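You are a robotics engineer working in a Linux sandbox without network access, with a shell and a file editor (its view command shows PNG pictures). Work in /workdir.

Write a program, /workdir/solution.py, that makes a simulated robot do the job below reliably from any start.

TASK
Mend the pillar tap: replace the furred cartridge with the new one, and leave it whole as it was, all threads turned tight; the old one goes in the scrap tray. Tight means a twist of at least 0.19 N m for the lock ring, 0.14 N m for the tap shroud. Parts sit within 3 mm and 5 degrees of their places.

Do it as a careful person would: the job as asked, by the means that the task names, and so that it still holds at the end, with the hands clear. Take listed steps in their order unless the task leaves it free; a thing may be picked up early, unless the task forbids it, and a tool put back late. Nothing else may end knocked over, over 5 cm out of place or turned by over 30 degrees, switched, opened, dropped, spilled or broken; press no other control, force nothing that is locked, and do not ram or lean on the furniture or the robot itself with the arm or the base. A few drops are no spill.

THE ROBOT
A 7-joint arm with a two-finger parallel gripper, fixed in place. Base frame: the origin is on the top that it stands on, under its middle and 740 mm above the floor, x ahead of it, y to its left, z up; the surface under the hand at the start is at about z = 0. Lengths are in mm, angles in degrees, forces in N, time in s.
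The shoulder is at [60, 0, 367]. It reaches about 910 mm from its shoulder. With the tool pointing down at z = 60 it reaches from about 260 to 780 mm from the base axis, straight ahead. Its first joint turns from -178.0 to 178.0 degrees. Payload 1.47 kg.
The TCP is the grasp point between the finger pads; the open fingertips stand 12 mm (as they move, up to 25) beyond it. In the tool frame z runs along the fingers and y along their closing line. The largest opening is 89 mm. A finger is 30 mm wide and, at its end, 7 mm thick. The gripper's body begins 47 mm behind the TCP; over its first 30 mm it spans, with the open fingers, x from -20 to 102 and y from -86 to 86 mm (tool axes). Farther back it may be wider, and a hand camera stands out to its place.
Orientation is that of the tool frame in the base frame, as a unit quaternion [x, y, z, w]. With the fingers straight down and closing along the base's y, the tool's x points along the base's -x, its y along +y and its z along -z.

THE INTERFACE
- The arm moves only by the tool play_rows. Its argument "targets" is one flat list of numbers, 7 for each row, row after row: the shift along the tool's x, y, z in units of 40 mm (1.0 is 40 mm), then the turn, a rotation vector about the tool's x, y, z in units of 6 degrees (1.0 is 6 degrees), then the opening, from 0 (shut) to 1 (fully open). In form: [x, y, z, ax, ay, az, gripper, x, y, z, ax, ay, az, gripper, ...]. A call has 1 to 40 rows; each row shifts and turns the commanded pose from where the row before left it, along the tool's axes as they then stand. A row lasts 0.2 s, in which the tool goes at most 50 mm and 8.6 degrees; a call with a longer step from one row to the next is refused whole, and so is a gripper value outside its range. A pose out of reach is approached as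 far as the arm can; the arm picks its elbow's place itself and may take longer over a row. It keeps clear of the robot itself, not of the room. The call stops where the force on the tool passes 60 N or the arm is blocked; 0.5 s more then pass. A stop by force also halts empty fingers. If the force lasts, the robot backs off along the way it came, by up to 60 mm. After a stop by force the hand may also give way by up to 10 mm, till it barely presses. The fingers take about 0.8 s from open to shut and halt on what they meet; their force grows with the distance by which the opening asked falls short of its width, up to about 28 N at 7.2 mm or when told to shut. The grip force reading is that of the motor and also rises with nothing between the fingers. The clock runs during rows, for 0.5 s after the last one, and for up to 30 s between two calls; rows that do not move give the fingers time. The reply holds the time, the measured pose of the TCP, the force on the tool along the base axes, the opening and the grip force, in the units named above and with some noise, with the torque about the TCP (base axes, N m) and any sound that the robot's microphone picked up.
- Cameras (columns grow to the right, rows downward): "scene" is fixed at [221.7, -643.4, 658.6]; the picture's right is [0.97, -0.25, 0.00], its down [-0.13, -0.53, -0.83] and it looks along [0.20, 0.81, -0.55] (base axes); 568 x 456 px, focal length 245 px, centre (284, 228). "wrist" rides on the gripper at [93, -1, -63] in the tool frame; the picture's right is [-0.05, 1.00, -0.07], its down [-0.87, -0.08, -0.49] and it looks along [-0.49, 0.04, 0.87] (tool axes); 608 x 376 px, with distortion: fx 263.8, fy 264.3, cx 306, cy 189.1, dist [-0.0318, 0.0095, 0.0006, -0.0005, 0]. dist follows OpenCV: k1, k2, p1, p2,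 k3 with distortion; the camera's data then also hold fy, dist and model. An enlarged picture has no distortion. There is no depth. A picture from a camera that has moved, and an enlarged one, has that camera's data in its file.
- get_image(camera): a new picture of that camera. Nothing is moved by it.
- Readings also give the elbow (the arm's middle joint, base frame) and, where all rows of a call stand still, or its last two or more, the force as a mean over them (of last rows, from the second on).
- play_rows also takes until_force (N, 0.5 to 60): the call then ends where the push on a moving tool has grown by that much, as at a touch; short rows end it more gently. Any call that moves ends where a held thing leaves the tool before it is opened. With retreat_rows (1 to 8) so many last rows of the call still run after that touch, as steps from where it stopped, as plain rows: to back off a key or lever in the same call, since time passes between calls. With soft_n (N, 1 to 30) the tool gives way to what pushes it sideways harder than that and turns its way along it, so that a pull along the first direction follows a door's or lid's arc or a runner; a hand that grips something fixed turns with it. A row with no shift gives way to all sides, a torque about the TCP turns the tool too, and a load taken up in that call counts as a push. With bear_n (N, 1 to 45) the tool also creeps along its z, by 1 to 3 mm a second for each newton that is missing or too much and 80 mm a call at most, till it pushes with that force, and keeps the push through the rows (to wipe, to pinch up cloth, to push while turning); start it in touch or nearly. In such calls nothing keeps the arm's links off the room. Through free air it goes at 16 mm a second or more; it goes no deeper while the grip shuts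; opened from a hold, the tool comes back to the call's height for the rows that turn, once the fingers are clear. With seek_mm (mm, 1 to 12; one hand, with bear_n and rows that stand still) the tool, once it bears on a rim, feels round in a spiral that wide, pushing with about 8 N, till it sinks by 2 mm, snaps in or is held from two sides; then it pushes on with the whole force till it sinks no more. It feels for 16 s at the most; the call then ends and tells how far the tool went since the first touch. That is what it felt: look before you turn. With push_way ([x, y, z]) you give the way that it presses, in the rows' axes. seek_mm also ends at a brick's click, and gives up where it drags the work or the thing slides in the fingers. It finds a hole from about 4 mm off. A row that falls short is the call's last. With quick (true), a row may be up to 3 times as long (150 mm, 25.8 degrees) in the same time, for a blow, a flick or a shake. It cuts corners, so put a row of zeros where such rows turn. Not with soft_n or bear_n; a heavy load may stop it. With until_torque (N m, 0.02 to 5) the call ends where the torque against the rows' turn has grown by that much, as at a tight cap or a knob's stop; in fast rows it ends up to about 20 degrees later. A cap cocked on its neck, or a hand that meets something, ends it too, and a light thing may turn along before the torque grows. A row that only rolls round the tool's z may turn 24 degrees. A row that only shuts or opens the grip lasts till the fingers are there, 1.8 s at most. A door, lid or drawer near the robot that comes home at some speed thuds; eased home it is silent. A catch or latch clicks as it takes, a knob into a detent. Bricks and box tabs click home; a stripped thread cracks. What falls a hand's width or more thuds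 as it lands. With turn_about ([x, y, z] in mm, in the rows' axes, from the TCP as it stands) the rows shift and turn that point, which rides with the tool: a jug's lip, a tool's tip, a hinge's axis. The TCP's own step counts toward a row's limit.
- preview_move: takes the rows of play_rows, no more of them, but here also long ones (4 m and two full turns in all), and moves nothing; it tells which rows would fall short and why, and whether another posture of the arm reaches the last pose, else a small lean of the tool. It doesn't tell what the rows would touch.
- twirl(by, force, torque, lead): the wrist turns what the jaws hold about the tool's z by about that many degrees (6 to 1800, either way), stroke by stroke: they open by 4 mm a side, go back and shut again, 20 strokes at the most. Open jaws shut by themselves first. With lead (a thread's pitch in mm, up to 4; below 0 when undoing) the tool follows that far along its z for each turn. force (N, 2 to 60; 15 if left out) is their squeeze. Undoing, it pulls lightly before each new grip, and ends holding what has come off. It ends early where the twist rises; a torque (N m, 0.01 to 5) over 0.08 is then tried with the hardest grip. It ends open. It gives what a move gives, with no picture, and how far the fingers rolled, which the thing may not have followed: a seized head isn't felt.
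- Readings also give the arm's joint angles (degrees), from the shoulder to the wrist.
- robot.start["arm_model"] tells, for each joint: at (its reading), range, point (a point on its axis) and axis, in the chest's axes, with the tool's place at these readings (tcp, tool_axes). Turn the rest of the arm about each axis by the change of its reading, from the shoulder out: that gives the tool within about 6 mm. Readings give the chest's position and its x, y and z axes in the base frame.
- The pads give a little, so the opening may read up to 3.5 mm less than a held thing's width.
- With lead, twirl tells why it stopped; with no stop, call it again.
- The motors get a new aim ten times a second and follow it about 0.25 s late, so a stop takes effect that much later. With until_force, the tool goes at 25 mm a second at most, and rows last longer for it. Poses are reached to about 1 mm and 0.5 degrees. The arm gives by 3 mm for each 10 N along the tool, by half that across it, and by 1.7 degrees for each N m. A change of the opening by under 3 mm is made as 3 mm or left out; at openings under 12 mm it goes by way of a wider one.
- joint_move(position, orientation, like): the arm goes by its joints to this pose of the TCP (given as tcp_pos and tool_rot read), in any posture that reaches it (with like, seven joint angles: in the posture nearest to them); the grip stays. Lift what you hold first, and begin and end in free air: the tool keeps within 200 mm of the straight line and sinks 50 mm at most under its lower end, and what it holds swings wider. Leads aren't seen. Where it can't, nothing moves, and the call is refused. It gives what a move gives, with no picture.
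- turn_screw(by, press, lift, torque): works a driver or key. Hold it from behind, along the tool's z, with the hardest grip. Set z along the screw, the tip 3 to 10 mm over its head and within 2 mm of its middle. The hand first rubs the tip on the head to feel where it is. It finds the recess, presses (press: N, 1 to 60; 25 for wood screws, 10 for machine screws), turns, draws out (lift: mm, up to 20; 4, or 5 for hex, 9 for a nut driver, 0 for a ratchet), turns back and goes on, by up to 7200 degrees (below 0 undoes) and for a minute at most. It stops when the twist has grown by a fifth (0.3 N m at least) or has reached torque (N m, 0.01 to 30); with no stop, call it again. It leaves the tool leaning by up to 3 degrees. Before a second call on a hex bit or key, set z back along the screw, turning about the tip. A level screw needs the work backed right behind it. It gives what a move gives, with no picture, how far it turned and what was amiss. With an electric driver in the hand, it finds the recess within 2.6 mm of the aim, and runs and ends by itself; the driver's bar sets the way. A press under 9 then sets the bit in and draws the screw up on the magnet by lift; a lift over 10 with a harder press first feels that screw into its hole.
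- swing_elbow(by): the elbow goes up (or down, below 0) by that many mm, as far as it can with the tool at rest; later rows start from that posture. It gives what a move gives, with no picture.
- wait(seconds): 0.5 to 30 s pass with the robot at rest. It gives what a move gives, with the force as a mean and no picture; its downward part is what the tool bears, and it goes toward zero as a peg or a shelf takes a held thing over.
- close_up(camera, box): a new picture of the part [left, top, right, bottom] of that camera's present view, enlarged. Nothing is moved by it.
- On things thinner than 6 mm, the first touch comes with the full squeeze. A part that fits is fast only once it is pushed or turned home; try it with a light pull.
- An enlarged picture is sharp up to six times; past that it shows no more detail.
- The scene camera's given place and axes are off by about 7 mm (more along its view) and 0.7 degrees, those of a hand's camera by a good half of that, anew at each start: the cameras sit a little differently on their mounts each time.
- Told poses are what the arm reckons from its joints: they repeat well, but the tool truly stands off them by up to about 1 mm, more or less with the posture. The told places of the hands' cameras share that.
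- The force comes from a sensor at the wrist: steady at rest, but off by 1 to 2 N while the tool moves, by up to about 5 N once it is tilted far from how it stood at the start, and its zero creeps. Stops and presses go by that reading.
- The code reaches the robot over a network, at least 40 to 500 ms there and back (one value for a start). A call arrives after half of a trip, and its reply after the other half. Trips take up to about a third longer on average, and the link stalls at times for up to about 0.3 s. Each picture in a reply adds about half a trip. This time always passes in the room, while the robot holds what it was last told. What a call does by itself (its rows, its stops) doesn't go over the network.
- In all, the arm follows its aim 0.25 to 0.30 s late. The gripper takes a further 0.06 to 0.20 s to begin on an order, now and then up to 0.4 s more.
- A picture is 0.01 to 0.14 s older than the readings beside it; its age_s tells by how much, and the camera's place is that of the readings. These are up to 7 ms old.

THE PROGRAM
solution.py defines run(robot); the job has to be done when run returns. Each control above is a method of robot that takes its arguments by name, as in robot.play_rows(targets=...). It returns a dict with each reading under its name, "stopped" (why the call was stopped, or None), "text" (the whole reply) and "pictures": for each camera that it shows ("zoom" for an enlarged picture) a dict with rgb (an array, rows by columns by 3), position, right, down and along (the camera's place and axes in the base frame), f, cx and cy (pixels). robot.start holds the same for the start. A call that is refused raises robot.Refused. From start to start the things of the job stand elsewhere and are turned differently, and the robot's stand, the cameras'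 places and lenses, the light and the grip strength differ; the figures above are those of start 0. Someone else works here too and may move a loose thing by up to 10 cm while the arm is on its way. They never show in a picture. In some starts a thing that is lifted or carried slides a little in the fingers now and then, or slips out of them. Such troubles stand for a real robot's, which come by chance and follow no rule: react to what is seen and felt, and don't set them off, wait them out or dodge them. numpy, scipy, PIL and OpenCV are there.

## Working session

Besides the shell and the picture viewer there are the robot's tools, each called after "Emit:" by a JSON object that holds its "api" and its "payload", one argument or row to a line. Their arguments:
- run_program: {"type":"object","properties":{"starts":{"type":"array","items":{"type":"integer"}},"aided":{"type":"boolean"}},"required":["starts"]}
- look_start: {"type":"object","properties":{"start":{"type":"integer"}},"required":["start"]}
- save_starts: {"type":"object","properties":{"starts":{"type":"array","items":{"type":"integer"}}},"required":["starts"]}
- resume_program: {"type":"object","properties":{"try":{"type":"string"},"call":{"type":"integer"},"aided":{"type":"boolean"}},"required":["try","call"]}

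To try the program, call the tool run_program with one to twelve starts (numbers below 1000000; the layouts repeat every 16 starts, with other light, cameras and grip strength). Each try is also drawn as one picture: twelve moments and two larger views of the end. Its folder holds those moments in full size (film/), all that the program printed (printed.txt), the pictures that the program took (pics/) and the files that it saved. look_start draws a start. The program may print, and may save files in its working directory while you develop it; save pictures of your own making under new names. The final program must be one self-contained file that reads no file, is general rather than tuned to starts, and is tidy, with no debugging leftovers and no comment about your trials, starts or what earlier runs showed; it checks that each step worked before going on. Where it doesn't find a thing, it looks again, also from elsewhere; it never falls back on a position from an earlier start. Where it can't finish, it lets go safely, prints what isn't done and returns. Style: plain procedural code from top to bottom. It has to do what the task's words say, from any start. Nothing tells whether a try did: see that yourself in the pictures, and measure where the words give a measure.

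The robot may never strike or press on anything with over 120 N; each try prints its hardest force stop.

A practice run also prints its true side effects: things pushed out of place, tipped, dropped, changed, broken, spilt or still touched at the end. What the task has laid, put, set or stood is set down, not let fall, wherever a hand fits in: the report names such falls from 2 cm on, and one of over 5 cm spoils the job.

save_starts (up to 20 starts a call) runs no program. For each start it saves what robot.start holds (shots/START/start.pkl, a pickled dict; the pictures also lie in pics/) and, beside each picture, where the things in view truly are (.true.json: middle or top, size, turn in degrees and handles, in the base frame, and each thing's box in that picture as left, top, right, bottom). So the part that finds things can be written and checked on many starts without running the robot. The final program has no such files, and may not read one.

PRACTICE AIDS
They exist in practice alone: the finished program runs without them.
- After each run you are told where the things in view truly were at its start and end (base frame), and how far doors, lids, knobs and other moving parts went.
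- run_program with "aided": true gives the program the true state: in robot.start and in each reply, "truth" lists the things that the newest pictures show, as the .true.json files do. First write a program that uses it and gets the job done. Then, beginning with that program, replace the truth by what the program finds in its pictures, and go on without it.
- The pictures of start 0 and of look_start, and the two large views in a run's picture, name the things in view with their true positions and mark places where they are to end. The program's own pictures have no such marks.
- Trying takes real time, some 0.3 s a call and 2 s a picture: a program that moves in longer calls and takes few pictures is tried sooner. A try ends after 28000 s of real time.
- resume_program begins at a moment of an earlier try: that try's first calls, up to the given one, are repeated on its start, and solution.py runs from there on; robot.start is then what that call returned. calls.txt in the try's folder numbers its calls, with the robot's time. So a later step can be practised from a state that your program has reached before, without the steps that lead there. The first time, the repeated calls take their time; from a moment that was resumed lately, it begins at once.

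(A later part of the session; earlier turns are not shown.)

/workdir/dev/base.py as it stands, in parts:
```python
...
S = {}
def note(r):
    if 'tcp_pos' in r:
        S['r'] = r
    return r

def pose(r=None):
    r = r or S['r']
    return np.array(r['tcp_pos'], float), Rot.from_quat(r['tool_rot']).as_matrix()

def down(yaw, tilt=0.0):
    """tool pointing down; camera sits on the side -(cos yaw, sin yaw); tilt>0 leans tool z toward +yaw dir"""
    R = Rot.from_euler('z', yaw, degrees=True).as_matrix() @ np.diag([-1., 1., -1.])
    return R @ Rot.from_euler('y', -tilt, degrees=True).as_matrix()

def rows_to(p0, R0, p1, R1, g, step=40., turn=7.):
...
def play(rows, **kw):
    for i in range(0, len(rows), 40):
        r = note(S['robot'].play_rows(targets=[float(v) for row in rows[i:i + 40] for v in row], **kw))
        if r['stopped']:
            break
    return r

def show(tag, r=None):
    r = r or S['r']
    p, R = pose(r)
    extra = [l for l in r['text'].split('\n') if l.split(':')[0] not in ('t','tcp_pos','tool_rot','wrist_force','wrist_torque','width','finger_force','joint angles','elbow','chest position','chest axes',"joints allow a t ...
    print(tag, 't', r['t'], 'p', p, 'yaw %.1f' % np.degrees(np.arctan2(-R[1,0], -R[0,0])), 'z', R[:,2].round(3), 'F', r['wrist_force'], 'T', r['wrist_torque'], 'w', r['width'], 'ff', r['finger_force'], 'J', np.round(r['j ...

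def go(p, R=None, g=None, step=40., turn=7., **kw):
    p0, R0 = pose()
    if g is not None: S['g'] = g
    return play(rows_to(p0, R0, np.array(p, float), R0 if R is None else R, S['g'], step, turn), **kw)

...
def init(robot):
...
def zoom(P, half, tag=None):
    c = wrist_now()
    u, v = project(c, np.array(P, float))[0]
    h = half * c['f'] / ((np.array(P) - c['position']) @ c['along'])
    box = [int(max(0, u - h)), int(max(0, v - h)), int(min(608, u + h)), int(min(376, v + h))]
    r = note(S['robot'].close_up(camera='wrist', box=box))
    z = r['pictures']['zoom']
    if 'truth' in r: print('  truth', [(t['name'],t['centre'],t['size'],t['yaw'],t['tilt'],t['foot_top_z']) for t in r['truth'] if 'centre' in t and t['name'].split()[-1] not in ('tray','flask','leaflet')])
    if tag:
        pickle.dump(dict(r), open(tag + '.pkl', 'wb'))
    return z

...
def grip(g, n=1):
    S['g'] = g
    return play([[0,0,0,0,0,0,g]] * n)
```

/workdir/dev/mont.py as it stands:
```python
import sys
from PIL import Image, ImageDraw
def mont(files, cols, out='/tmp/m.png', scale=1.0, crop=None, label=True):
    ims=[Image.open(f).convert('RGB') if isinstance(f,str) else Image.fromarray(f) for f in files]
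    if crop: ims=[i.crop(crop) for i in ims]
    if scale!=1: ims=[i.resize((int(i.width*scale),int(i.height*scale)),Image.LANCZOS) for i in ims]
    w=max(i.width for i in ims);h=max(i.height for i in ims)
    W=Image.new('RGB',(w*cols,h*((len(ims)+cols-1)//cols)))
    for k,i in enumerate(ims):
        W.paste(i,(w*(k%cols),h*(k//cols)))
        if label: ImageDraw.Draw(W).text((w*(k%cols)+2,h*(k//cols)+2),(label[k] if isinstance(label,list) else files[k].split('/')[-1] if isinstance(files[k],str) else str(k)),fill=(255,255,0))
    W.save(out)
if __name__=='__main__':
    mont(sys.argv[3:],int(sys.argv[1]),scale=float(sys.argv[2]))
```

```bash
cd /workdir; head -14 runs/004_start0/printed.txt | grep -v truth; cat runs/004_start0/calls.txt | tail -8; python3 dev/mont.py 3 1 $(ls runs/004_start0/pics/*zoom.png | grep -v 000_)
```

```text
jm t 3.1 p [467.5  89.6 299.7] yaw 80.2 z [-0.    -0.003 -1.   ] F [-0.1, -0.2, 0.3] T [0.05, -0.02, 0.0] w 88.8 ff 0.0 J [ 11  -8   2 130   0  58 112]  
above t 4.6 p [468.9  88.7 215.3] yaw 80.0 z [-0.    -0.003 -1.   ] F [0.1, 0.1, 0.1] T [-0.02, 0.01, 0.0] w 70.8 ff 0.0 J [ 10   0   2 137   0  43 112]  
at t 6.6 p [468.1  89.5 165.9] yaw 79.6 z [-0.001  0.007 -1.   ] F [-0.3, 0.0, 0.0] T [0.0, -0.05, 0.01] w 70.8 ff 0.0 J [ 10   6   2 139   0  34 112]  
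grip t 8.9 p [468.8  89.3 166.2] yaw 79.6 z [ 0.002  0.007 -1.   ] F [2.7, -0.3, 0.0] T [-0.04, 0.03, 0.01] w 47.2 ff 27.5 J [ 10   6   2 139   0  34 112]  ['mean force: [1.77, -0.2, 0.15]']
pull t 10.9 p [468.7  89.2 166.2] yaw 79.6 z [ 0.002  0.007 -1.   ] F [6.4, 0.3, -6.8] T [-0.01, -0.04, 0.02] w 47.2 ff 27.5 J [ 10   6   2 140   0  34 112]  
pull t 12.4 p [468.   89.5 172.2] yaw 79.6 z [ 0.002  0.007 -1.   ] F [1.5, 0.1, -0.4] T [-0.05, -0.05, -0.01] w 47.2 ff 28.1 J [ 10   5   2 140   0  35 112]  ['heard: pop']
pull t 13.9 p [467.7  89.4 175.1] yaw 79.6 z [ 0.004  0.008 -1.   ] F [0.3, -0.2, -1.3] T [0.02, 0.02, 0.0] w 47.2 ff 27.8 J [ 10   5   2 139   0  35 112]  
pull t 15.4 p [467.9  89.2 177.4] yaw 79.6 z [ 0.004  0.008 -1.   ] F [0.0, 0.1, -1.1] T [-0.03, 0.01, -0.01] w 47.2 ff 27.5 J [ 10   5   2 139   0  36 112]  
up t 17.5 p [467.4  89.  231.1] yaw 80.0 z [ 0.  0. -1.] F [0.1, 0.0, -1.1] T [0.01, 0.02, 0.0] w 47.2 ff 27.9 J [ 10  -2   2 136   0  46 112]  
low t 22.4 p [407.9 -61.7  40.3] yaw 80.0 z [ 0.001 -0.002 -1.   ] F [0.0, -0.1, -1.2] T [-0.01, 0.01, 0.01] w 47.2 ff 27.2 J [ -4  22  -4 151  11   7  82]  
touch t 25.4 p [407.8 -61.7  23.8] yaw 80.0 z [ 0.001 -0.002 -1.   ] F [0.0, 0.1, 0.1] T [0.03, 0.01, 0.0] w 47.2 ff 27.6 J [ -5  26  -2 150  12   4  81] stopped in row 11: the force on the tool changed by as much as was asked; the commanded pose now lies on the row's line, as far along as the tool got ["stopped in row 11: the force on the tool changed by as much as was asked; the commanded pose now lies on the row's line, as far along as the tool got"]
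19 28.7 s close_up
20 31.0 s play_rows
21 33.0 s play_rows
22 34.1 s play_rows
23 34.5 s close_up
24 36.2 s play_rows
25 62.2 s twirl
26 62.6 s close_up
```

View /tmp/m.png

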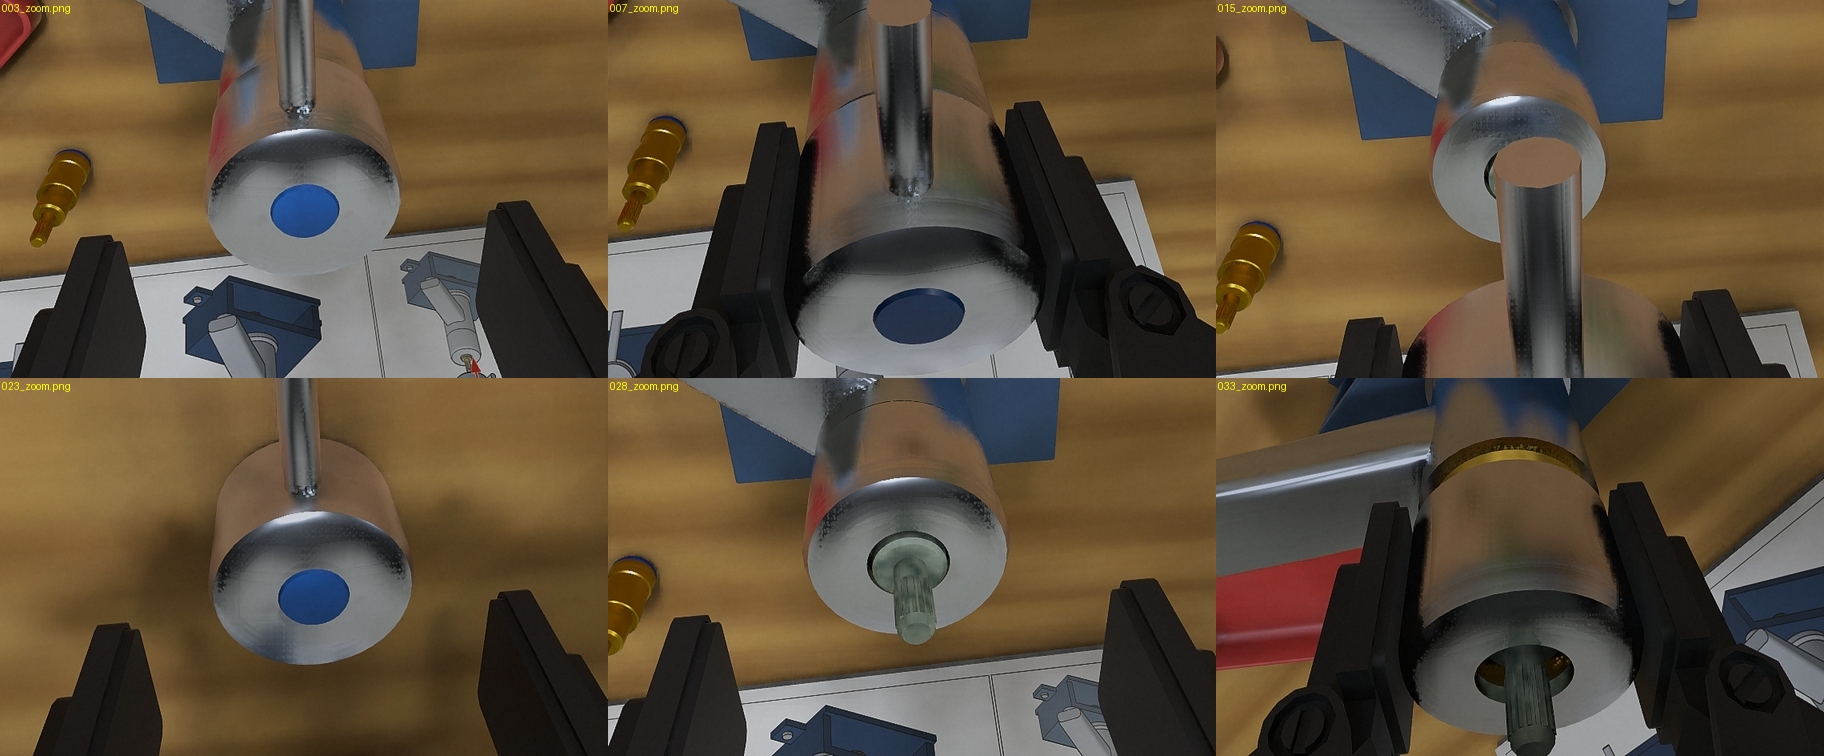

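```bash
cd /workdir; python3 - <<'EOF'
s=open('dev/base.py').read()
s=s.replace("r['stopped'] or '', extra or '')","(r['stopped'] or '')[:60], [e for e in extra if not e.startswith('stopped')] or '')")
s=s.replace("not in ('tray','flask','leaflet')])","not in ('tray','flask','leaflet') and t['name'] in S.get('names', [t['name']])])")
open('dev/base.py','w').write(s)
EOF
cat > dev/e3.py <<'EOF'
def run(robot):
    init(robot); S['g'] = 0
    X, Y = 468, 89
    p, R = pose()
    S['names'] = ['lock ring', 'tap shroud']
    go([p[0], p[1], 215], R, step=10); show('up')
    note(robot.joint_move(position=[X, Y, 215], orientation=list(Rot.from_matrix(down(80)).as_quat()), like=[11, 0, 0, 110, 0, 70, 111])); show('jm')
    zoom([X, Y, 145], 40)
    go([X+20, Y-150, 215], down(80))
    go([X+20, Y-150, 35], down(80))
    go([X+20, Y-150, 10], down(80), step=2, until_force=3); show('touch')
    grip(0.75)
    go([X+20, Y-150, 70], down(80))
    zoom([X+20, Y-150, 20], 35)
    go([X+20, Y-150, 215], down(80))
    go([X, Y, 215], down(80))
    go([X, Y, 160], down(80), 0.65)
    S['names'] = ['lock ring']
    zoom([X, Y, 130], 30)
    go([X, Y, 138], down(80), step=20); show('at ring')
    zoom([X, Y, 130], 30)
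    grip(0); show('grip')
    zoom([X, Y, 130], 30)
    for k in range(5):
        for j in range(2):
            play([[0,0,-1.5*15/360/40,0,0,-15/6,0]]*6); show('turn')
        zoom([X, Y, 130], 30)
        grip(0.55)
        play([[0,0,0,0,0,20/6,S['g']]]*9)
        grip(0)
EOF
cat dev/base.py dev/e3.py > solution.py
```

```text
(no output)
```

Emit:
{"api": "resume_program", "payload": {
  "try": "004_start0",
  "call": 25,
  "aided": true
}}

```text
start 0: the program crashed; ended at 63 s after 1 calls; force stops 0; side effects: tap shroud is still touched; picture: runs/005_start0/film.png
truly, at the start (base frame, mm): new cartridge middle [614.0, 179.0, 32.0], turned -95.0 degrees; tap shroud middle [468.0, 89.0, 128.0], turned 137.0 degrees; tap head middle [465.0, 72.0, 162.0], turned -10.0 degrees; scrap tray top [652.0, 56.0, 4.0], turned 122.0 degrees; shampoo flask middle [277.0, -57.0, 60.0], turned -4.0 degrees; scrap tray middle [652.0, 56.0, 11.0], turned 122.0 degrees
truly, at the end (base frame, mm): new cartridge middle [614.0, 179.0, 32.0], turned -95.0 degrees; tap shroud middle [468.0, 89.0, 136.0], turned -93.0 degrees; tap head middle [404.0, -79.0, 17.0], turned -9.0 degrees; furred cartridge middle [468.0, 89.0, 133.0], turned -10.0 degrees; scrap tray top [652.0, 56.0, 4.0], turned 122.0 degrees; scrap tray middle [652.0, 56.0, 11.0], turned 122.0 degrees; shampoo flask middle [277.0, -57.0, 60.0], turned -4.0 degrees; leaflet middle [571.0, 366.0, 132.0], turned -8.0 degrees; hand wash flask middle [182.0, 321.0, 60.0], turned 38.0 degrees
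Traceback (most recent call last):
  File "solution.py", line 92, in run
    init(robot); S['g'] = 0
    ~~~~^^^^^^^
  File "solution.py", line 63, in init
    p, R = pose(r)
           ~~~~^^^
  File "solution.py", line 13, in pose
    return np.array(r['tcp_pos'], float), Rot.from_quat(r['tool_rot']).as_matrix()
                    ~^^^^^^^^^^^
KeyError: 'tcp_pos'
```

```bash
cd /workdir; sed -i "s/    p, R = pose(r)\n    S\['cam'\]/X/" dev/base.py; python3 - <<'EOF'
s=open('dev/base.py').read()
s=s.replace("    p, R = pose(r)\n    S['cam']","    p, R = pose()\n    S['cam']")
open('dev/base.py','w').write(s)
EOF
cat dev/base.py dev/e3.py > solution.py
```

```text
(no output)
```

Emit:
{"api": "resume_program", "payload": {
  "try": "004_start0",
  "call": 25,
  "aided": true
}}

```text
start 0: the program ran to its end; ended at 149 s after 48 calls; force stops 3, the hardest at 79 N; side effects: lock ring is still touched; picture: runs/006_start0/film.png
truly, at the start (base frame, mm): new cartridge middle [614.0, 179.0, 32.0], turned -95.0 degrees; tap shroud middle [468.0, 89.0, 128.0], turned 137.0 degrees; tap head middle [465.0, 72.0, 162.0], turned -10.0 degrees; scrap tray top [652.0, 56.0, 4.0], turned 122.0 degrees; shampoo flask middle [277.0, -57.0, 60.0], turned -4.0 degrees; scrap tray middle [652.0, 56.0, 11.0], turned 122.0 degrees
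truly, at the end (base frame, mm): new cartridge middle [614.0, 179.0, 32.0], turned -95.0 degrees; lock ring middle [468.0, 89.0, 131.0], turned 156.0 degrees; tap shroud middle [576.0, 215.0, 23.0], turned -171.0 degrees; tap head middle [404.0, -79.0, 17.0], turned -9.0 degrees; furred cartridge middle [468.0, 89.0, 133.0], turned -10.0 degrees; scrap tray top [652.0, 56.0, 4.0], turned 122.0 degrees; scrap tray middle [652.0, 56.0, 11.0], turned 122.0 degrees; shampoo flask middle [277.0, -57.0, 60.0], turned -4.0 degrees; leaflet middle [571.0, 366.0, 132.0], turned -8.0 degrees; hand wash flask middle [182.0, 321.0, 60.0], turned 38.0 degrees
 -10.0, 0, [121.0, 137.0])]
turn t 93.3 p [469.5  88.4 138.9] yaw 168.5 z [ 0.001  0.006 -1.   ] F [3.6, 0.8, 0.3] T [-0.16, -0.06, -0.86] w 38.4 ff 28.1 J [-15  12  26 140 -10  30  31]  ['stops so far: 3, the hardest at 79 N']
turn t 95.4 p [468.2  86.5 139.5] yaw -101.2 z [ 0.002 -0.006 -1.   ] F [0.7, -3.9, 0.1] T [-0.17, -0.23, -0.85] w 38.4 ff 27.7 J [-30  14  40 140 -18  31 -53]  ['stops so far: 3, the hardest at 79 N']
  truth [('lock ring', [468.0, 89.0, 129.0], [37.0, 37.0, 16.0], -10.0, 0, [121.0, 137.0])]
turn t 104.7 p [469.2  88.3 140.2] yaw 168.5 z [ 0.     0.004 -1.   ] F [3.4, 0.2, 0.2] T [0.0, -0.12, -0.83] w 38.4 ff 28.3 J [-14  12  26 140 -10  30  31]  ['stops so far: 3, the hardest at 79 N']
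turn t 107.3 p [468.3  85.6 140.9] yaw -101.1 z [-0.003  0.    -1.   ] F [1.4, -6.0, 1.6] T [0.04, 0.54, -0.61] w 38.4 ff 27.7 J [-29  14  40 139 -17  31 -55]  ['stops so far: 3, the hardest at 79 N']
  truth [('lock ring', [468.0, 89.0, 129.0], [37.0, 37.0, 16.0], -10.0, 0, [121.0, 137.0])]
turn t 117.5 p [468.   88.9 143.9] yaw 169.8 z [ 0.002 -0.    -1.   ] F [1.2, -2.3, 4.9] T [0.01, 0.17, -0.03] w 36.4 ff 26.3 J [-15  11  27 140 -10  31  30]  ['stops so far: 3, the hardest at 79 N']
turn t 119.6 p [468.5  88.  143.9] yaw -100.1 z [ 0.003 -0.    -1.   ] F [0.3, -2.6, 5.6] T [-0.03, 0.02, -0.03] w 36.4 ff 27.0 J [-27  13  38 140 -15  31 -57]  ['stops so far: 3, the hardest at 79 N']
  truth [('lock ring', [468.0, 89.0, 130.0], [37.0, 37.0, 16.0], 154.0, 0, [122.0, 138.0])]
turn t 128.9 p [467.8  88.8 143.7] yaw 170.2 z [-0.006  0.001 -1.   ] F [-0.5, -0.8, 4.0] T [-0.03, -0.04, -0.02] w 36.0 ff 27.8 J [-14  11  25 140  -9  31  28]  ['stops so far: 3, the hardest at 79 N']
turn t 131.0 p [468.6  87.7 144.2] yaw -99.9 z [-0.    -0.003 -1.   ] F [1.9, -4.1, 2.5] T [-0.28, 0.08, -0.03] w 36.0 ff 28.0 J [-25  12  36 139 -14  32 -57]  ['stops so far: 3, the hardest at 79 N']
  truth [('lock ring', [468.0, 89.0, 130.0], [37.0, 37.0, 16.0], -25.0, 0, [122.0, 139.0])]
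turn t 140.3 p [468.2  88.6 144. ] yaw 170.1 z [-0.004  0.002 -1.   ] F [2.5, -1.9, 0.0] T [-0.06, -0.03, -0.02] w 36.0 ff 27.6 J [-12  11  23 140  -8  31  28]  ['stops so far: 3, the hardest at 79 N']
turn t 142.4 p [468.4  88.2 144.5] yaw -99.8 z [-0.    -0.003 -1.   ] F [3.3, -1.4, -0.7] T [-0.29, 0.08, -0.01] w 36.0 ff 27.5 J [-23  12  34 139 -13  31 -59]  ['stops so far: 3, the hardest at 79 N']
  truth [('lock ring', [468.0, 89.0, 131.0], [37.0, 37.0, 16.0], 156.0, 0, [123.0, 139.0])]
```

```bash
cd /workdir; head -14 runs/006_start0/printed.txt | cut -c1-330; head -20 runs/006_start0/calls.txt | tail -1; sed -n 25,44p runs/006_start0/calls.txt; python3 dev/mont.py 3 0.8 $(ls runs/006_start0/pics/*zoom.png | grep -v 000_ | head -9)
```

```text
up t 65.3 p [469.8  88.7 215.1] yaw 30.3 z [ 0.002 -0.006 -1.   ] F [-0.1, -0.1, -0.4] T [0.01, -0.01, 0.01] w 46.1 ff 28.0 J [ -76   22   90  135  -30   49 -176]  
jm t 69.5 p [457.5 121.  176.2] yaw -143.9 z [ 0.037  0.042 -0.998] F [-1.4, 1.7, 1.1] T [0.01, 0.03, -0.01] w 46.1 ff 27.6 J [-20   4  36 142  -1  32 -19] the force on the tool passed its limit at 72 N (the readings ['stops so far: 1, the hardest at 72 N']
  truth [('lock ring', [468.0, 89.0, 129.0], [37.0, 37.0, 16.0], -10.0, 0, [121.0, 137.0]), ('tap shroud', [460.0, 124.0, 170.0], [46.0, 46.0, 33.0], 93.0, 9, [149.0, 191.0])]
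touch t 74.9 p [476.2 119.5 182.8] yaw 177.8 z [ 0.087  0.06  -0.994] F [0.3, 1.3, -0.7] T [0.06, -0.01, -0.01] w 46.1 ff 28.2 J [-17   4  32 141   0  30  17] stopped in row 2: the force on the tool changed by as much a ['stops so far: 3, the hardest at 79 N']
  truth [('tap shroud', [576.0, 215.0, 23.0], [46.0, 46.0, 33.0], -171.0, 90, [-9.0, 56.0])]
  truth [('lock ring', [468.0, 89.0, 129.0], [37.0, 37.0, 16.0], -10.0, 0, [121.0, 137.0])]
at ring t 88.3 p [467.7  88.9 138.9] yaw 79.9 z [ 0.     0.006 -1.   ] F [0.1, 0.0, -0.1] T [-0.01, 0.02, 0.01] w 57.5 ff 0.1 J [  0  11  12 140  -4  29 115]  ['stops so far: 3, the hardest at 79 N']
  truth [('lock ring', [468.0, 89.0, 129.0], [37.0, 37.0, 16.0], -10.0, 0, [121.0, 137.0])]
grip t 90.7 p [468.8  88.7 139.2] yaw 80.0 z [ 0.006  0.005 -1.   ] F [4.3, -0.7, 0.1] T [-0.06, -0.09, -0.02] w 37.9 ff 27.5 J [  0  11  12 140  -4  29 115]  ['mean force: [1.96, -0.33, 0.22]', 'stops so far: 3, the hardest at 79 N']
  truth [('lock ring', [468.0, 89.0, 129.0], [37.0, 37.0, 16.0], -10.0, 0, [121.0, 137.0])]
turn t 93.3 p [469.5  88.4 138.9] yaw 168.5 z [ 0.001  0.006 -1.   ] F [3.6, 0.8, 0.3] T [-0.16, -0.06, -0.86] w 38.4 ff 28.1 J [-15  12  26 140 -10  30  31]  ['stops so far: 3, the hardest at 79 N']
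turn t 95.4 p [468.2  86.5 139.5] yaw -101.2 z [ 0.002 -0.006 -1.   ] F [0.7, -3.9, 0.1] T [-0.17, -0.23, -0.85] w 38.4 ff 27.7 J [-30  14  40 140 -18  31 -53]  ['stops so far: 3, the hardest at 79 N']
  truth [('lock ring', [468.0, 89.0, 129.0], [37.0, 37.0, 16.0], -10.0, 0, [121.0, 137.0])]
turn t 104.7 p [469.2  88.3 140.2] yaw 168.5 z [ 0.     0.004 -1.   ] F [3.4, 0.2, 0.2] T [0.0, -0.12, -0.83] w 38.4 ff 28.3 J [-14  12  26 140 -10  30  31]  ['stops so far: 3, the hardest at 79 N']
20 31.0 s play_rows
25 62.2 s twirl
26 62.6 s get_image
27 65.3 s play_rows
28 69.5 s joint_move
29 69.8 s close_up
30 71.9 s play_rows
31 73.5 s play_rows
32 74.9 s play_rows
33 76.4 s play_rows
34 80.1 s play_rows
35 80.5 s close_up
36 82.3 s play_rows
37 84.8 s play_rows
38 86.3 s play_rows
39 86.7 s close_up
40 88.3 s play_rows
41 88.6 s close_up
42 90.7 s play_rows
43 91.0 s close_up
44 93.3 s play_rows
```

View /tmp/m.png

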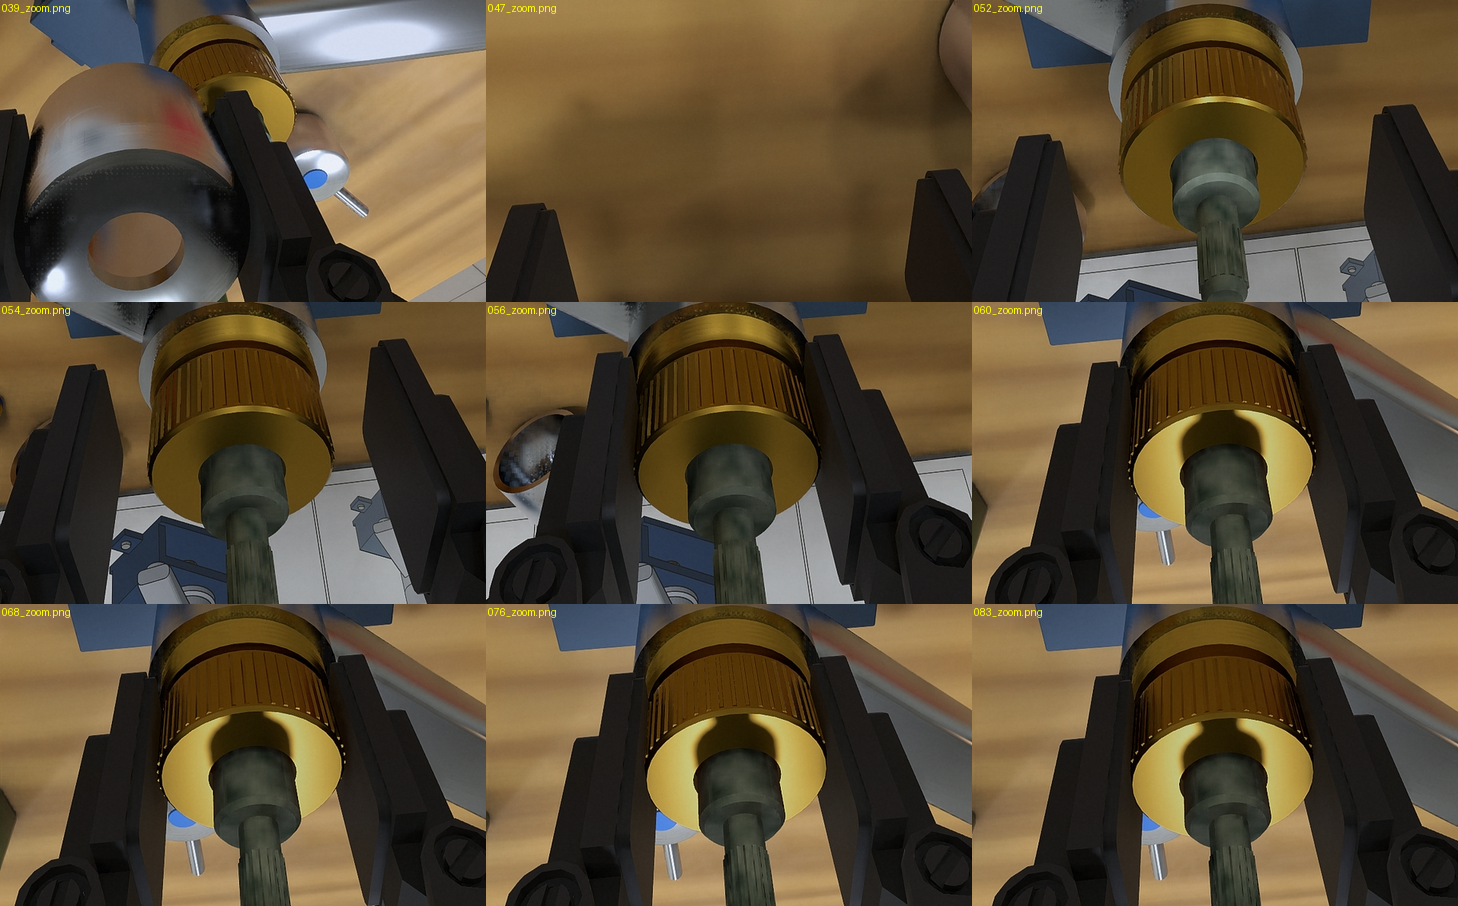

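```bash
cd /workdir; cat > dev/e4.py <<'EOF'
def err(tag, P, R1):
    p, R = pose()
    print(tag, (p - P).round(2), Rot.from_matrix(R @ R1.T).as_rotvec(degrees=True).round(2), S['r']['joint angles'], S['r']['t'])
def run(robot):
    init(robot)
    X, Y = 468, 89
    note(robot.joint_move(position=[X, Y, 330], orientation=list(Rot.from_matrix(down(80)).as_quat()), like=[11, 0, 0, 110, 0, 70, 111]))
    for P in ([X, Y, 230], [X+30, Y-150, 230]):
        for i in range(6):
            go(P, down(80)); err('c', P, down(80))
    for i in range(5):
        play([[0.2/40,0,0,0,0,0,1]]); err('x.2', P, down(80))
    for i in range(5):
        play([[0,0,2/40,0,0,0,1]]); err('z2', P, down(80))
    for i in range(3):
        play([[0,0,10/40,0,0,0,1]]); err('z10', P, down(80))
    print(robot.preview_move(targets=[0,0,0,0,0,20,1, 10,0,0,0,0,0,1, 0,10,0,0,0,0,1]))
    for g in (1, .8, .65, .52, .41, .24, .1, 0):
        go([X+30, Y-150, 32], down(80)); grip(g)
        go([X+30, Y-150, 5], down(80), step=0.8, until_force=3)
        r = note(robot.wait(seconds=0.5)); print('tip', r['width'], r['tcp_pos'][2], r['wrist_force'], r.get('mean force'))
    go([X+30, Y-150, 100], down(80))
EOF
cat dev/base.py dev/e4.py > solution.py
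```

```text
(no output)
```

Emit:
{"api": "run_program", "payload": {
  "starts": [0],
  "aided": true
}}

```text
start 0: the program ran to its end; ended at 95 s after 60 calls; force stops 0; side effects: none; picture: runs/007_start0/film.png
truly, at the start (base frame, mm): new cartridge middle [614.0, 179.0, 32.0], turned -95.0 degrees; tap shroud middle [468.0, 89.0, 128.0], turned 137.0 degrees; tap head middle [465.0, 72.0, 162.0], turned -10.0 degrees; scrap tray top [652.0, 56.0, 4.0], turned 122.0 degrees; shampoo flask middle [277.0, -57.0, 60.0], turned -4.0 degrees; scrap tray middle [652.0, 56.0, 11.0], turned 122.0 degrees
truly, at the end (base frame, mm): tap shroud middle [468.0, 89.0, 128.0], turned 137.0 degrees; tap head middle [465.0, 72.0, 162.0], turned -10.0 degrees; scrap tray top [652.0, 56.0, 4.0], turned 122.0 degrees; scrap tray middle [652.0, 56.0, 11.0], turned 122.0 degrees; shampoo flask middle [277.0, -57.0, 60.0], turned -4.0 degrees; leaflet middle [571.0, 366.0, 132.0], turned -8.0 degrees
 [-0.7 -0.4  0.3] [-0.13  0.34  0.02] [0.5, 2.5, -8.4, 131.1, 0.2, 46.6, 91.9] 22.8
z2 [-0.5 -0.4 -2.2] [-0.13  0.34  0.02] [0.5, 2.8, -8.4, 131.2, 0.3, 46.3, 91.8] 23.9
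z2 [-0.6 -0.3 -4.5] [-0.13  0.34  0.02] [0.5, 3.1, -8.4, 131.3, 0.3, 46.0, 91.8] 25.0
z2 [-0.6 -0.3 -6.3] [-0.13  0.34  0.02] [0.5, 3.3, -8.4, 131.4, 0.4, 45.6, 91.8] 26.1
z2 [-0.6 -0.4 -8.3] [-0.13  0.34  0.02] [0.5, 3.5, -8.4, 131.6, 0.4, 45.3, 91.7] 27.2
z2 [ -0.6  -0.5 -10.3] [-0.13  0.34  0.02] [0.5, 3.7, -8.4, 131.7, 0.5, 44.9, 91.7] 28.3
z10 [ -0.6   0.  -20.1] [-0.13  0.34  0.02] [0.4, 4.8, -8.4, 132.3, 0.7, 43.3, 91.6] 29.4
z10 [ -1.3  -0.1 -29.7] [-0.13  0.34  0.02] [0.4, 5.9, -8.3, 132.8, 0.9, 41.7, 91.4] 30.5
z10 [  0.   -0.2 -39.9] [-0.13  0.34  0.1 ] [0.4, 7.3, -8.3, 133.1, 1.3, 40.0, 91.1] 31.6
{'stopped': None, 'text': 'would fall short: row 2, 3 (row 2: joint 2, 7 at its end (1 is at the shoulder); short by 188.0 mm and 0.0 degrees; another posture of the arm reaches the last pose)', 'would fall short': 'row 2, 3 (row 2: joint 2, 7 at its end (1 is at the shoulder); short by 188.0 mm and 0.0 degrees; another posture of the arm reaches the last pose)', 'truth': [{'name': 'new cartridge', 'centre': [614.0, 179.0, 32.0], 'size': [21.0, 21.0, 64.0], 'yaw': -95.0, 'tilt': 0, 'foot_top_z': [0.0, 64.0]}, {'name': 'tap shroud', 'centre': [468.0, 89.0, 128.0], 'size': [46.0, 46.0, 33.0], 'yaw': 137.0, 'tilt': 0, 'foot_top_z': [112.0, 145.0]}, {'name': 'tap head', 'centre': [465.0, 72.0, 162.0], 'size': [47.0, 82.0, 34.0], 'yaw': -10.0, 'tilt': 0, 'foot_top_z': [145.0, 180.0]}, {'name': 'scrap tray', 'top': [652.0, 56.0, 4.0], 'size': [115.0, 80.0], 'yaw': 122.0}, {'name': 'shampoo flask', 'centre': [277.0, -57.0, 60.0], 'size': [50.0, 50.0, 120.0], 'yaw': -4.0, 'tilt': 0, 'foot_top_z': [0.0, 120.0]}, {'name': 'scrap tray', 'centre': [652.0, 56.0, 11.0], 'size': [121.0, 86.0, 23.0], 'yaw': 122.0, 'tilt': 0, 'foot_top_z': [0.0, 23.0]}, {'name': 'leaflet', 'centre':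 [571.0, 366.0, 132.0], 'size': [419.0, 192.0, 265.0], 'yaw': -8.0, 'tilt': 0, 'foot_top_z': [0.0, 265.0]}], 'pictures': {}}
tip 88.8 12.5 [-0.1, 0.1, 0.4] [0.03, -0.01, 0.33]
tip 70.8 18.9 [-0.2, -0.1, 0.8] [-0.18, -0.21, 0.81]
tip 58.0 22.0 [0.3, 0.0, 0.5] [0.23, -0.07, 0.72]
tip 46.1 24.0 [0.2, 0.3, 0.5] [0.29, 0.28, 0.41]
tip 36.0 25.0 [-0.1, 0.0, 0.4] [-0.23, 0.02, 0.55]
tip 20.9 25.8 [0.2, 0.0, 0.0] [0.13, -0.13, 0.09]
tip 8.0 25.4 [0.1, -0.1, 0.0] [0.04, 0.02, -0.01]
tip 0.0 24.6 [0.3, 0.1, 0.2] [-0.04, -0.11, 0.25]
```

```bash
cd /workdir; head -12 $(ls -d runs/* | tail -1)/printed.txt
```

```text
c [ 0.3 -0.9  0. ] [-0.16  0.01 -0.14] [10.6, -1.8, 1.6, 136.3, 0.0, 45.6, 112.3] 4.6
c [0.2 0.3 0.1] [-0.09 -0.07  0.02] [10.7, -1.9, 1.7, 136.3, 0.0, 45.5, 112.4] 5.7
c [0.2 0.2 0.1] [0.   0.   0.02] [10.7, -1.8, 1.7, 136.3, 0.0, 45.5, 112.4] 6.8
c [-1.  -0.4  0.3] [-0.09 -0.07 -0.14] [10.7, -2.1, 1.6, 136.6, 0.0, 45.5, 112.3] 7.9
c [0.3 0.4 0.2] [0.   0.   0.02] [10.7, -1.8, 1.7, 136.3, 0.0, 45.5, 112.4] 9.0
c [0.4 0.3 0.2] [0.   0.   0.02] [10.7, -1.8, 1.7, 136.3, 0.0, 45.5, 112.4] 10.1
c [ 0.2 -0.3 -1.1] [0.69 0.43 0.02] [0.2, 2.9, -8.5, 130.8, 1.4, 46.7, 90.6] 11.8
c [0.7 0.5 0.2] [-0.34 -0.13  0.02] [0.6, 2.4, -8.4, 131.3, 0.1, 46.0, 92.1] 12.9
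c [-0.9 -0.5 -0.1] [-0.34 -0.13  0.02] [0.5, 2.2, -8.4, 131.6, 0.1, 46.0, 92.0] 14.0
c [0.3 0.3 0.3] [ 0.13 -0.34  0.02] [0.4, 2.4, -8.4, 131.4, 0.8, 45.9, 91.4] 15.1
c [ 0.2 -0.7 -0.1] [0.34 0.13 0.02] [0.3, 2.7, -8.5, 131.0, 0.9, 46.6, 91.2] 16.2
c [-0.6  0.7  0.3] [-0.22  0.26  0.02] [0.6, 2.5, -8.4, 131.1, 0.2, 46.6, 92.1] 17.3
```

```bash
cd /workdir; sed -n 12,18p runs/007_start0/printed.txt; cat > dev/e5.py <<'EOF'
def err(tag, P, R1):
    p, R = pose()
    print(tag, (p - P).round(2), Rot.from_matrix(R @ R1.T).as_rotvec(degrees=True).round(2))
def run(robot):
    init(robot)
    X, Y = 500, -60
    note(robot.joint_move(position=[X, Y, 330], orientation=list(Rot.from_matrix(down(90)).as_quat()), like=[11, 0, 0, 110, 0, 70, 111]))
    P = np.array([X, Y, 230.]); R = down(90)
    go(P, R); err('c', P, R)
    for d, n in (([0,0,0],2), ([0.1,0,0],8), ([-0.3,0,0],6), ([0,0.6,0],4), ([0,-1,0],4), ([0,0,-1],4), ([0.3,0,-2],4), ([-0.3,0,-2],4), ([0,0,-5],4), ([0,0,5],4)):
        for i in range(n):
            P += d
            play([[*(R.T @ d / 40),0,0,0,1]]); err(str(d), P, R)
    for i in range(6):
        P += [0,0,-20]
        play([[0,0,1/40,0,0,0,1]]*20); err('20x1', P, R)
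    for i in range(6):
        P += [0,0,20]
        play([[0,0,-20/40,0,0,0,1]]+[[0,0,0,0,0,0,1]]*4); err('1x20+still', P, R)
    for i in range(6):
        R = R @ Rot.from_euler('z', -20, degrees=True).as_matrix()
        play([[0,0,0,0,0,-20/6,1]]); err('roll', P, R)
EOF
cat dev/base.py dev/e5.py > solution.py
```

```text
c [-0.6  0.7  0.3] [-0.22  0.26  0.02] [0.6, 2.5, -8.4, 131.1, 0.2, 46.6, 92.1] 17.3
x.2 [-0.6  0.7  0.3] [-0.13  0.34  0.02] [0.6, 2.6, -8.4, 131.1, 0.2, 46.6, 92.0] 18.4
x.2 [-0.6  0.7  0.3] [-0.13  0.34  0.02] [0.6, 2.5, -8.4, 131.1, 0.2, 46.6, 92.0] 19.5
x.2 [-0.8 -0.5  0.3] [-0.13  0.34  0.02] [0.5, 2.5, -8.4, 131.1, 0.2, 46.6, 91.9] 20.6
x.2 [-0.7 -0.4  0.3] [-0.13  0.34  0.02] [0.5, 2.5, -8.4, 131.1, 0.2, 46.6, 91.9] 21.7
x.2 [-0.7 -0.4  0.3] [-0.13  0.34  0.02] [0.5, 2.5, -8.4, 131.1, 0.2, 46.6, 91.9] 22.8
z2 [-0.5 -0.4 -2.2] [-0.13  0.34  0.02] [0.5, 2.8, -8.4, 131.2, 0.3, 46.3, 91.8] 23.9
```

Emit:
{"api": "run_program", "payload": {
  "starts": [0],
  "aided": true
}}

```text
start 0: the program ran to its end; ended at 101 s after 64 calls; force stops 0; side effects: none; picture: runs/008_start0/film.png
truly, at the start (base frame, mm): new cartridge middle [614.0, 179.0, 32.0], turned -95.0 degrees; tap shroud middle [468.0, 89.0, 128.0], turned 137.0 degrees; tap head middle [465.0, 72.0, 162.0], turned -10.0 degrees; scrap tray top [652.0, 56.0, 4.0], turned 122.0 degrees; shampoo flask middle [277.0, -57.0, 60.0], turned -4.0 degrees; scrap tray middle [652.0, 56.0, 11.0], turned 122.0 degrees
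truly, at the end (base frame, mm): new cartridge middle [614.0, 179.0, 32.0], turned -95.0 degrees; tap shroud middle [468.0, 89.0, 128.0], turned 137.0 degrees; tap head middle [465.0, 72.0, 162.0], turned -10.0 degrees; scrap tray top [652.0, 56.0, 4.0], turned 122.0 degrees; shampoo flask middle [277.0, -57.0, 60.0], turned -4.0 degrees; scrap tray middle [652.0, 56.0, 11.0], turned 122.0 degrees; leaflet middle [571.0, 366.0, 132.0], turned -8.0 degrees
 0, 0] [-0.8 -0.7  0.5] [0.   0.16 0.  ]
[0.1, 0, 0] [-0.9 -0.7  0.5] [0.   0.16 0.  ]
[0.1, 0, 0] [-1.  -0.7  0.5] [0.   0.16 0.  ]
[0.1, 0, 0] [-1.1 -0.7  0.5] [0.   0.16 0.  ]
[-0.3, 0, 0] [-0.8 -0.8  0.5] [0.   0.16 0.  ]
[-0.3, 0, 0] [-0.5 -0.8  0.5] [0.   0.16 0.  ]
[-0.3, 0, 0] [-0.2 -0.7  0.5] [0.   0.16 0.  ]
[-0.3, 0, 0] [-0.8 -0.2  0.4] [0.   0.16 0.  ]
[-0.3, 0, 0] [-0.5 -0.3  0.4] [0.   0.16 0.  ]
[-0.3, 0, 0] [-0.2 -0.3  0.4] [0.   0.16 0.  ]
[0, 0.6, 0] [-0.2 -0.9  0.4] [0.   0.16 0.  ]
[0, 0.6, 0] [-0.7 -0.2  0.5] [0.   0.16 0.  ]
[0, 0.6, 0] [-0.7 -1.   0.4] [0.   0.16 0.  ]
[0, 0.6, 0] [-0.7 -0.3  0.3] [0.   0.16 0.  ]
[0, -1, 0] [-0.9 -0.8  0.4] [0.   0.16 0.  ]
[0, -1, 0] [-0.1 -0.9  0.3] [0.   0.16 0.  ]
[0, -1, 0] [-0.4 -0.9  0.2] [0.   0.16 0.  ]
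[0, -1, 0] [-0.6 -0.8  0.1] [0.   0.16 0.  ]
[0, 0, -1] [-0.8 -0.8 -0.1] [0.   0.16 0.  ]
[0, 0, -1] [-0.7 -0.8 -0.1] [0.   0.16 0.  ]
[0, 0, -1] [-0.7 -0.6 -0.1] [0.   0.16 0.  ]
[0, 0, -1] [-0.9 -0.7  0.1] [0.   0.16 0.  ]
[0.3, 0, -2] [-1.  -0.8  0.8] [0.   0.16 0.  ]
[0.3, 0, -2] [-0.4 -1.   0.2] [0.   0.16 0.  ]
[0.3, 0, -2] [-1.  -0.9  0.2] [0.   0.16 0.  ]
[0.3, 0, -2] [-1.3 -0.8  0.1] [0.   0.16 0.  ]
[-0.3, 0, -2] [-1.1 -0.9 -0.1] [0.   0.16 0.  ]
[-0.3, 0, -2] [-0.7 -0.8 -0.2] [0.   0.32 0.  ]
[-0.3, 0, -2] [-1.3 -0.6 -0.3] [0.   0.32 0.  ]
[-0.3, 0, -2] [-0.6 -0.6  0.5] [0.   0.16 0.  ]
[0, 0, -5] [-0.6 -0.6  0.5] [0.   0.16 0.  ]
[0, 0, -5] [-0.5 -0.7  0.3] [0.   0.16 0.  ]
[0, 0, -5] [-1.5 -0.6  0.1] [0.   0.16 0.  ]
[0, 0, -5] [-0.9 -0.7  0.2] [0.   0.16 0.  ]
[0, 0, 5] [-0.6 -0.7  0.4] [0.   0.16 0.  ]
[0, 0, 5] [-1.  -0.5  0.2] [0.   0.16 0.  ]
[0, 0, 5] [-0.6 -0.5  0.6] [0.   0.16 0.  ]
[0, 0, 5] [-1.1 -0.7  0.8] [0.   0.16 0.  ]
20x1 [-0.7 -0.6  0.3] [0.   0.16 0.  ]
20x1 [-1.  -0.6  0.2] [0.   0.16 0.  ]
20x1 [-0.7 -0.7  0.4] [0.   0.16 0.  ]
20x1 [-1.2 -0.6  0.2] [0.   0.16 0.  ]
20x1 [-1.5 -0.7 -0.3] [0.   0.16 0.  ]
20x1 [-1.4 -1.1  0.7] [-0.08  0.24  0.  ]
1x20+still [-1.7 -0.8  0.5] [0.   0.16 0.  ]
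1x20+still [-1.5 -0.9  0.4] [0.   0.16 0.  ]
1x20+still [-1.2 -0.5  0.6] [0.   0.16 0.  ]
1x20+still [-0.9 -0.6  0.7] [0.   0.16 0.  ]
1x20+still [-0.7 -0.7 -0.1] [0.   0.16 0.  ]
1x20+still [-0.9 -1.   0. ] [0.   0.16 0.  ]
roll [-0.9 -0.9 -0.1] [-0.12  0.23  0.2 ]
roll [-0.8 -0.9 -0.3] [-0.21  0.1  -0.05]
roll [-0.9 -1.1  1. ] [-0.33  0.09 -0.02]
roll [-1.1 -1.1  0.7] [-0.33  0.14 -0.1 ]
roll [-1.  -0.7  0.7] [-0.24  0.09 -0.02]
roll [-1.2 -0.4  0.3] [-0.28  0.16  0.02]
```

```bash
cd /workdir; head -16 $(ls -d runs/* | tail -1)/printed.txt
```

```text
c [-1.1 -0.6 -0.1] [ 0.    0.32 -0.16]
[0, 0, 0] [-1.1 -0.4  0.3] [0.   0.16 0.  ]
[0, 0, 0] [-1.1 -0.4  0.3] [0.   0.16 0.  ]
[0.1, 0, 0] [-0.3 -0.8  0.5] [0.   0.16 0.  ]
[0.1, 0, 0] [-0.5 -0.7  0.5] [0.   0.16 0.  ]
[0.1, 0, 0] [-0.6 -0.7  0.5] [0.   0.16 0.  ]
[0.1, 0, 0] [-0.7 -0.8  0.5] [0.   0.16 0.  ]
[0.1, 0, 0] [-0.8 -0.7  0.5] [0.   0.16 0.  ]
[0.1, 0, 0] [-0.9 -0.7  0.5] [0.   0.16 0.  ]
[0.1, 0, 0] [-1.  -0.7  0.5] [0.   0.16 0.  ]
[0.1, 0, 0] [-1.1 -0.7  0.5] [0.   0.16 0.  ]
[-0.3, 0, 0] [-0.8 -0.8  0.5] [0.   0.16 0.  ]
[-0.3, 0, 0] [-0.5 -0.8  0.5] [0.   0.16 0.  ]
[-0.3, 0, 0] [-0.2 -0.7  0.5] [0.   0.16 0.  ]
[-0.3, 0, 0] [-0.8 -0.2  0.4] [0.   0.16 0.  ]
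[-0.3, 0, 0] [-0.5 -0.3  0.4] [0.   0.16 0.  ]
```

```bash
cd /workdir; cat >> dev/base.py <<'EOF'

def fine(P, R, g=None, step=40.):
    """arrive from 4 mm above, with one correction"""
    P = np.array(P, float)
    if g is not None: S['g'] = g
    p0, R0 = pose()
    a = P + [0, 0, 8]
    play(rows_to(p0, R0, a, R, S['g'], step) + rows_to(a, R, a - [0, 0, 3], R, S['g']))
    p0, R0 = pose()
    a = P + [0, 0, 2.4]
    return play(rows_to(p0, R0, a, R, S['g']) + rows_to(a, R, P, R, S['g']))

def brief(tag):
    r = S['r']; p, R = pose()
    extra = [l[:90] for l in r['text'].split('\n') if l.split(':')[0] not in ('t','tcp_pos','tool_rot','wrist_force','wrist_torque','width','finger_force','joint angles','elbow','chest position','chest axes',"joints allow a turn about the tool's z of")]
    print(tag, p, 'y%.1f' % np.degrees(np.arctan2(-R[1,0], -R[0,0])), 'F', r['wrist_force'], 'T', r['wrist_torque'][2], 'w', r['width'], *extra)

def still(n=3):
    return [[0,0,0,0,0,0,S['g']]] * n

def park(P, z, yaw=80, w=0.75):
    p, R = pose()
    go([p[0], p[1], 225], R, step=15)
    go([P[0], P[1], 225], down(yaw))
    fine([P[0], P[1], z + 5], down(yaw))
    play([[0,0,1/40,0,0,0,S['g']]]*15, until_force=3); brief('touch')
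    grip(w)
    go([P[0], P[1], 80], down(yaw), step=20)
    zoom([P[0], P[1], 20], 35)
    go([P[0], P[1], 225], down(yaw))

def undo(pitch, w, X, Y):
    for k in range(12):
        grip(0, 3); brief('grip')
        if k == 0:
            for j in range(5):
                play([[0,0,0,0,0,-2/6,0]]); brief(' brk')
            play([[0,0,-pitch*10/360/40,0,0,-10/6,0]]*17)
        else:
            play([[0,0,-pitch*15/360/40,0,0,-15/6,0]]*12)
        brief(' turn')
        play([[0,0,-2/40,0,0,0,0]] + still()); brief(' pull')
        zoom([X, Y, 130], 30)
        if S['r']['wrist_force'][2] > -2:
            play([[0,0,-2/40,0,0,0,0]] + still()); brief(' pull')
            if S['r']['wrist_force'][2] > -2:
                return
            play([[0,0,2/40,0,0,0,0]])
        play([[0,0,2/40,0,0,0,0]])
        grip(w)
        play([[0,0,0,0,0,20/6,S['g']]]*9)
EOF
cat > dev/e6.py <<'EOF'
def run(robot):
    init(robot); S['g'] = 0.75
    X, Y = 468.4, 88.8
    S['names'] = ['tap shroud']
    fine([X, Y, 143], down(80), step=10)
    undo(2.0, 0.65, X, Y)
    park([X+20, Y-150], 32)
    go([X, Y, 225], down(80), 0.6)
    S['names'] = ['lock ring']
    fine([X, Y, 148.5], down(80), step=20)
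    undo(1.5, 0.55, X, Y)
    park([X+100, Y-160], 28, w=0.6)
    go([X, Y, 225], down(80), 0.4)
    fine([X, Y, 180], down(80), step=20)
    S['names'] = ['furred cartridge']
    zoom([X, Y, 140], 30)
EOF
cat dev/base.py dev/e6.py > solution.py
```

```text
(no output)
```

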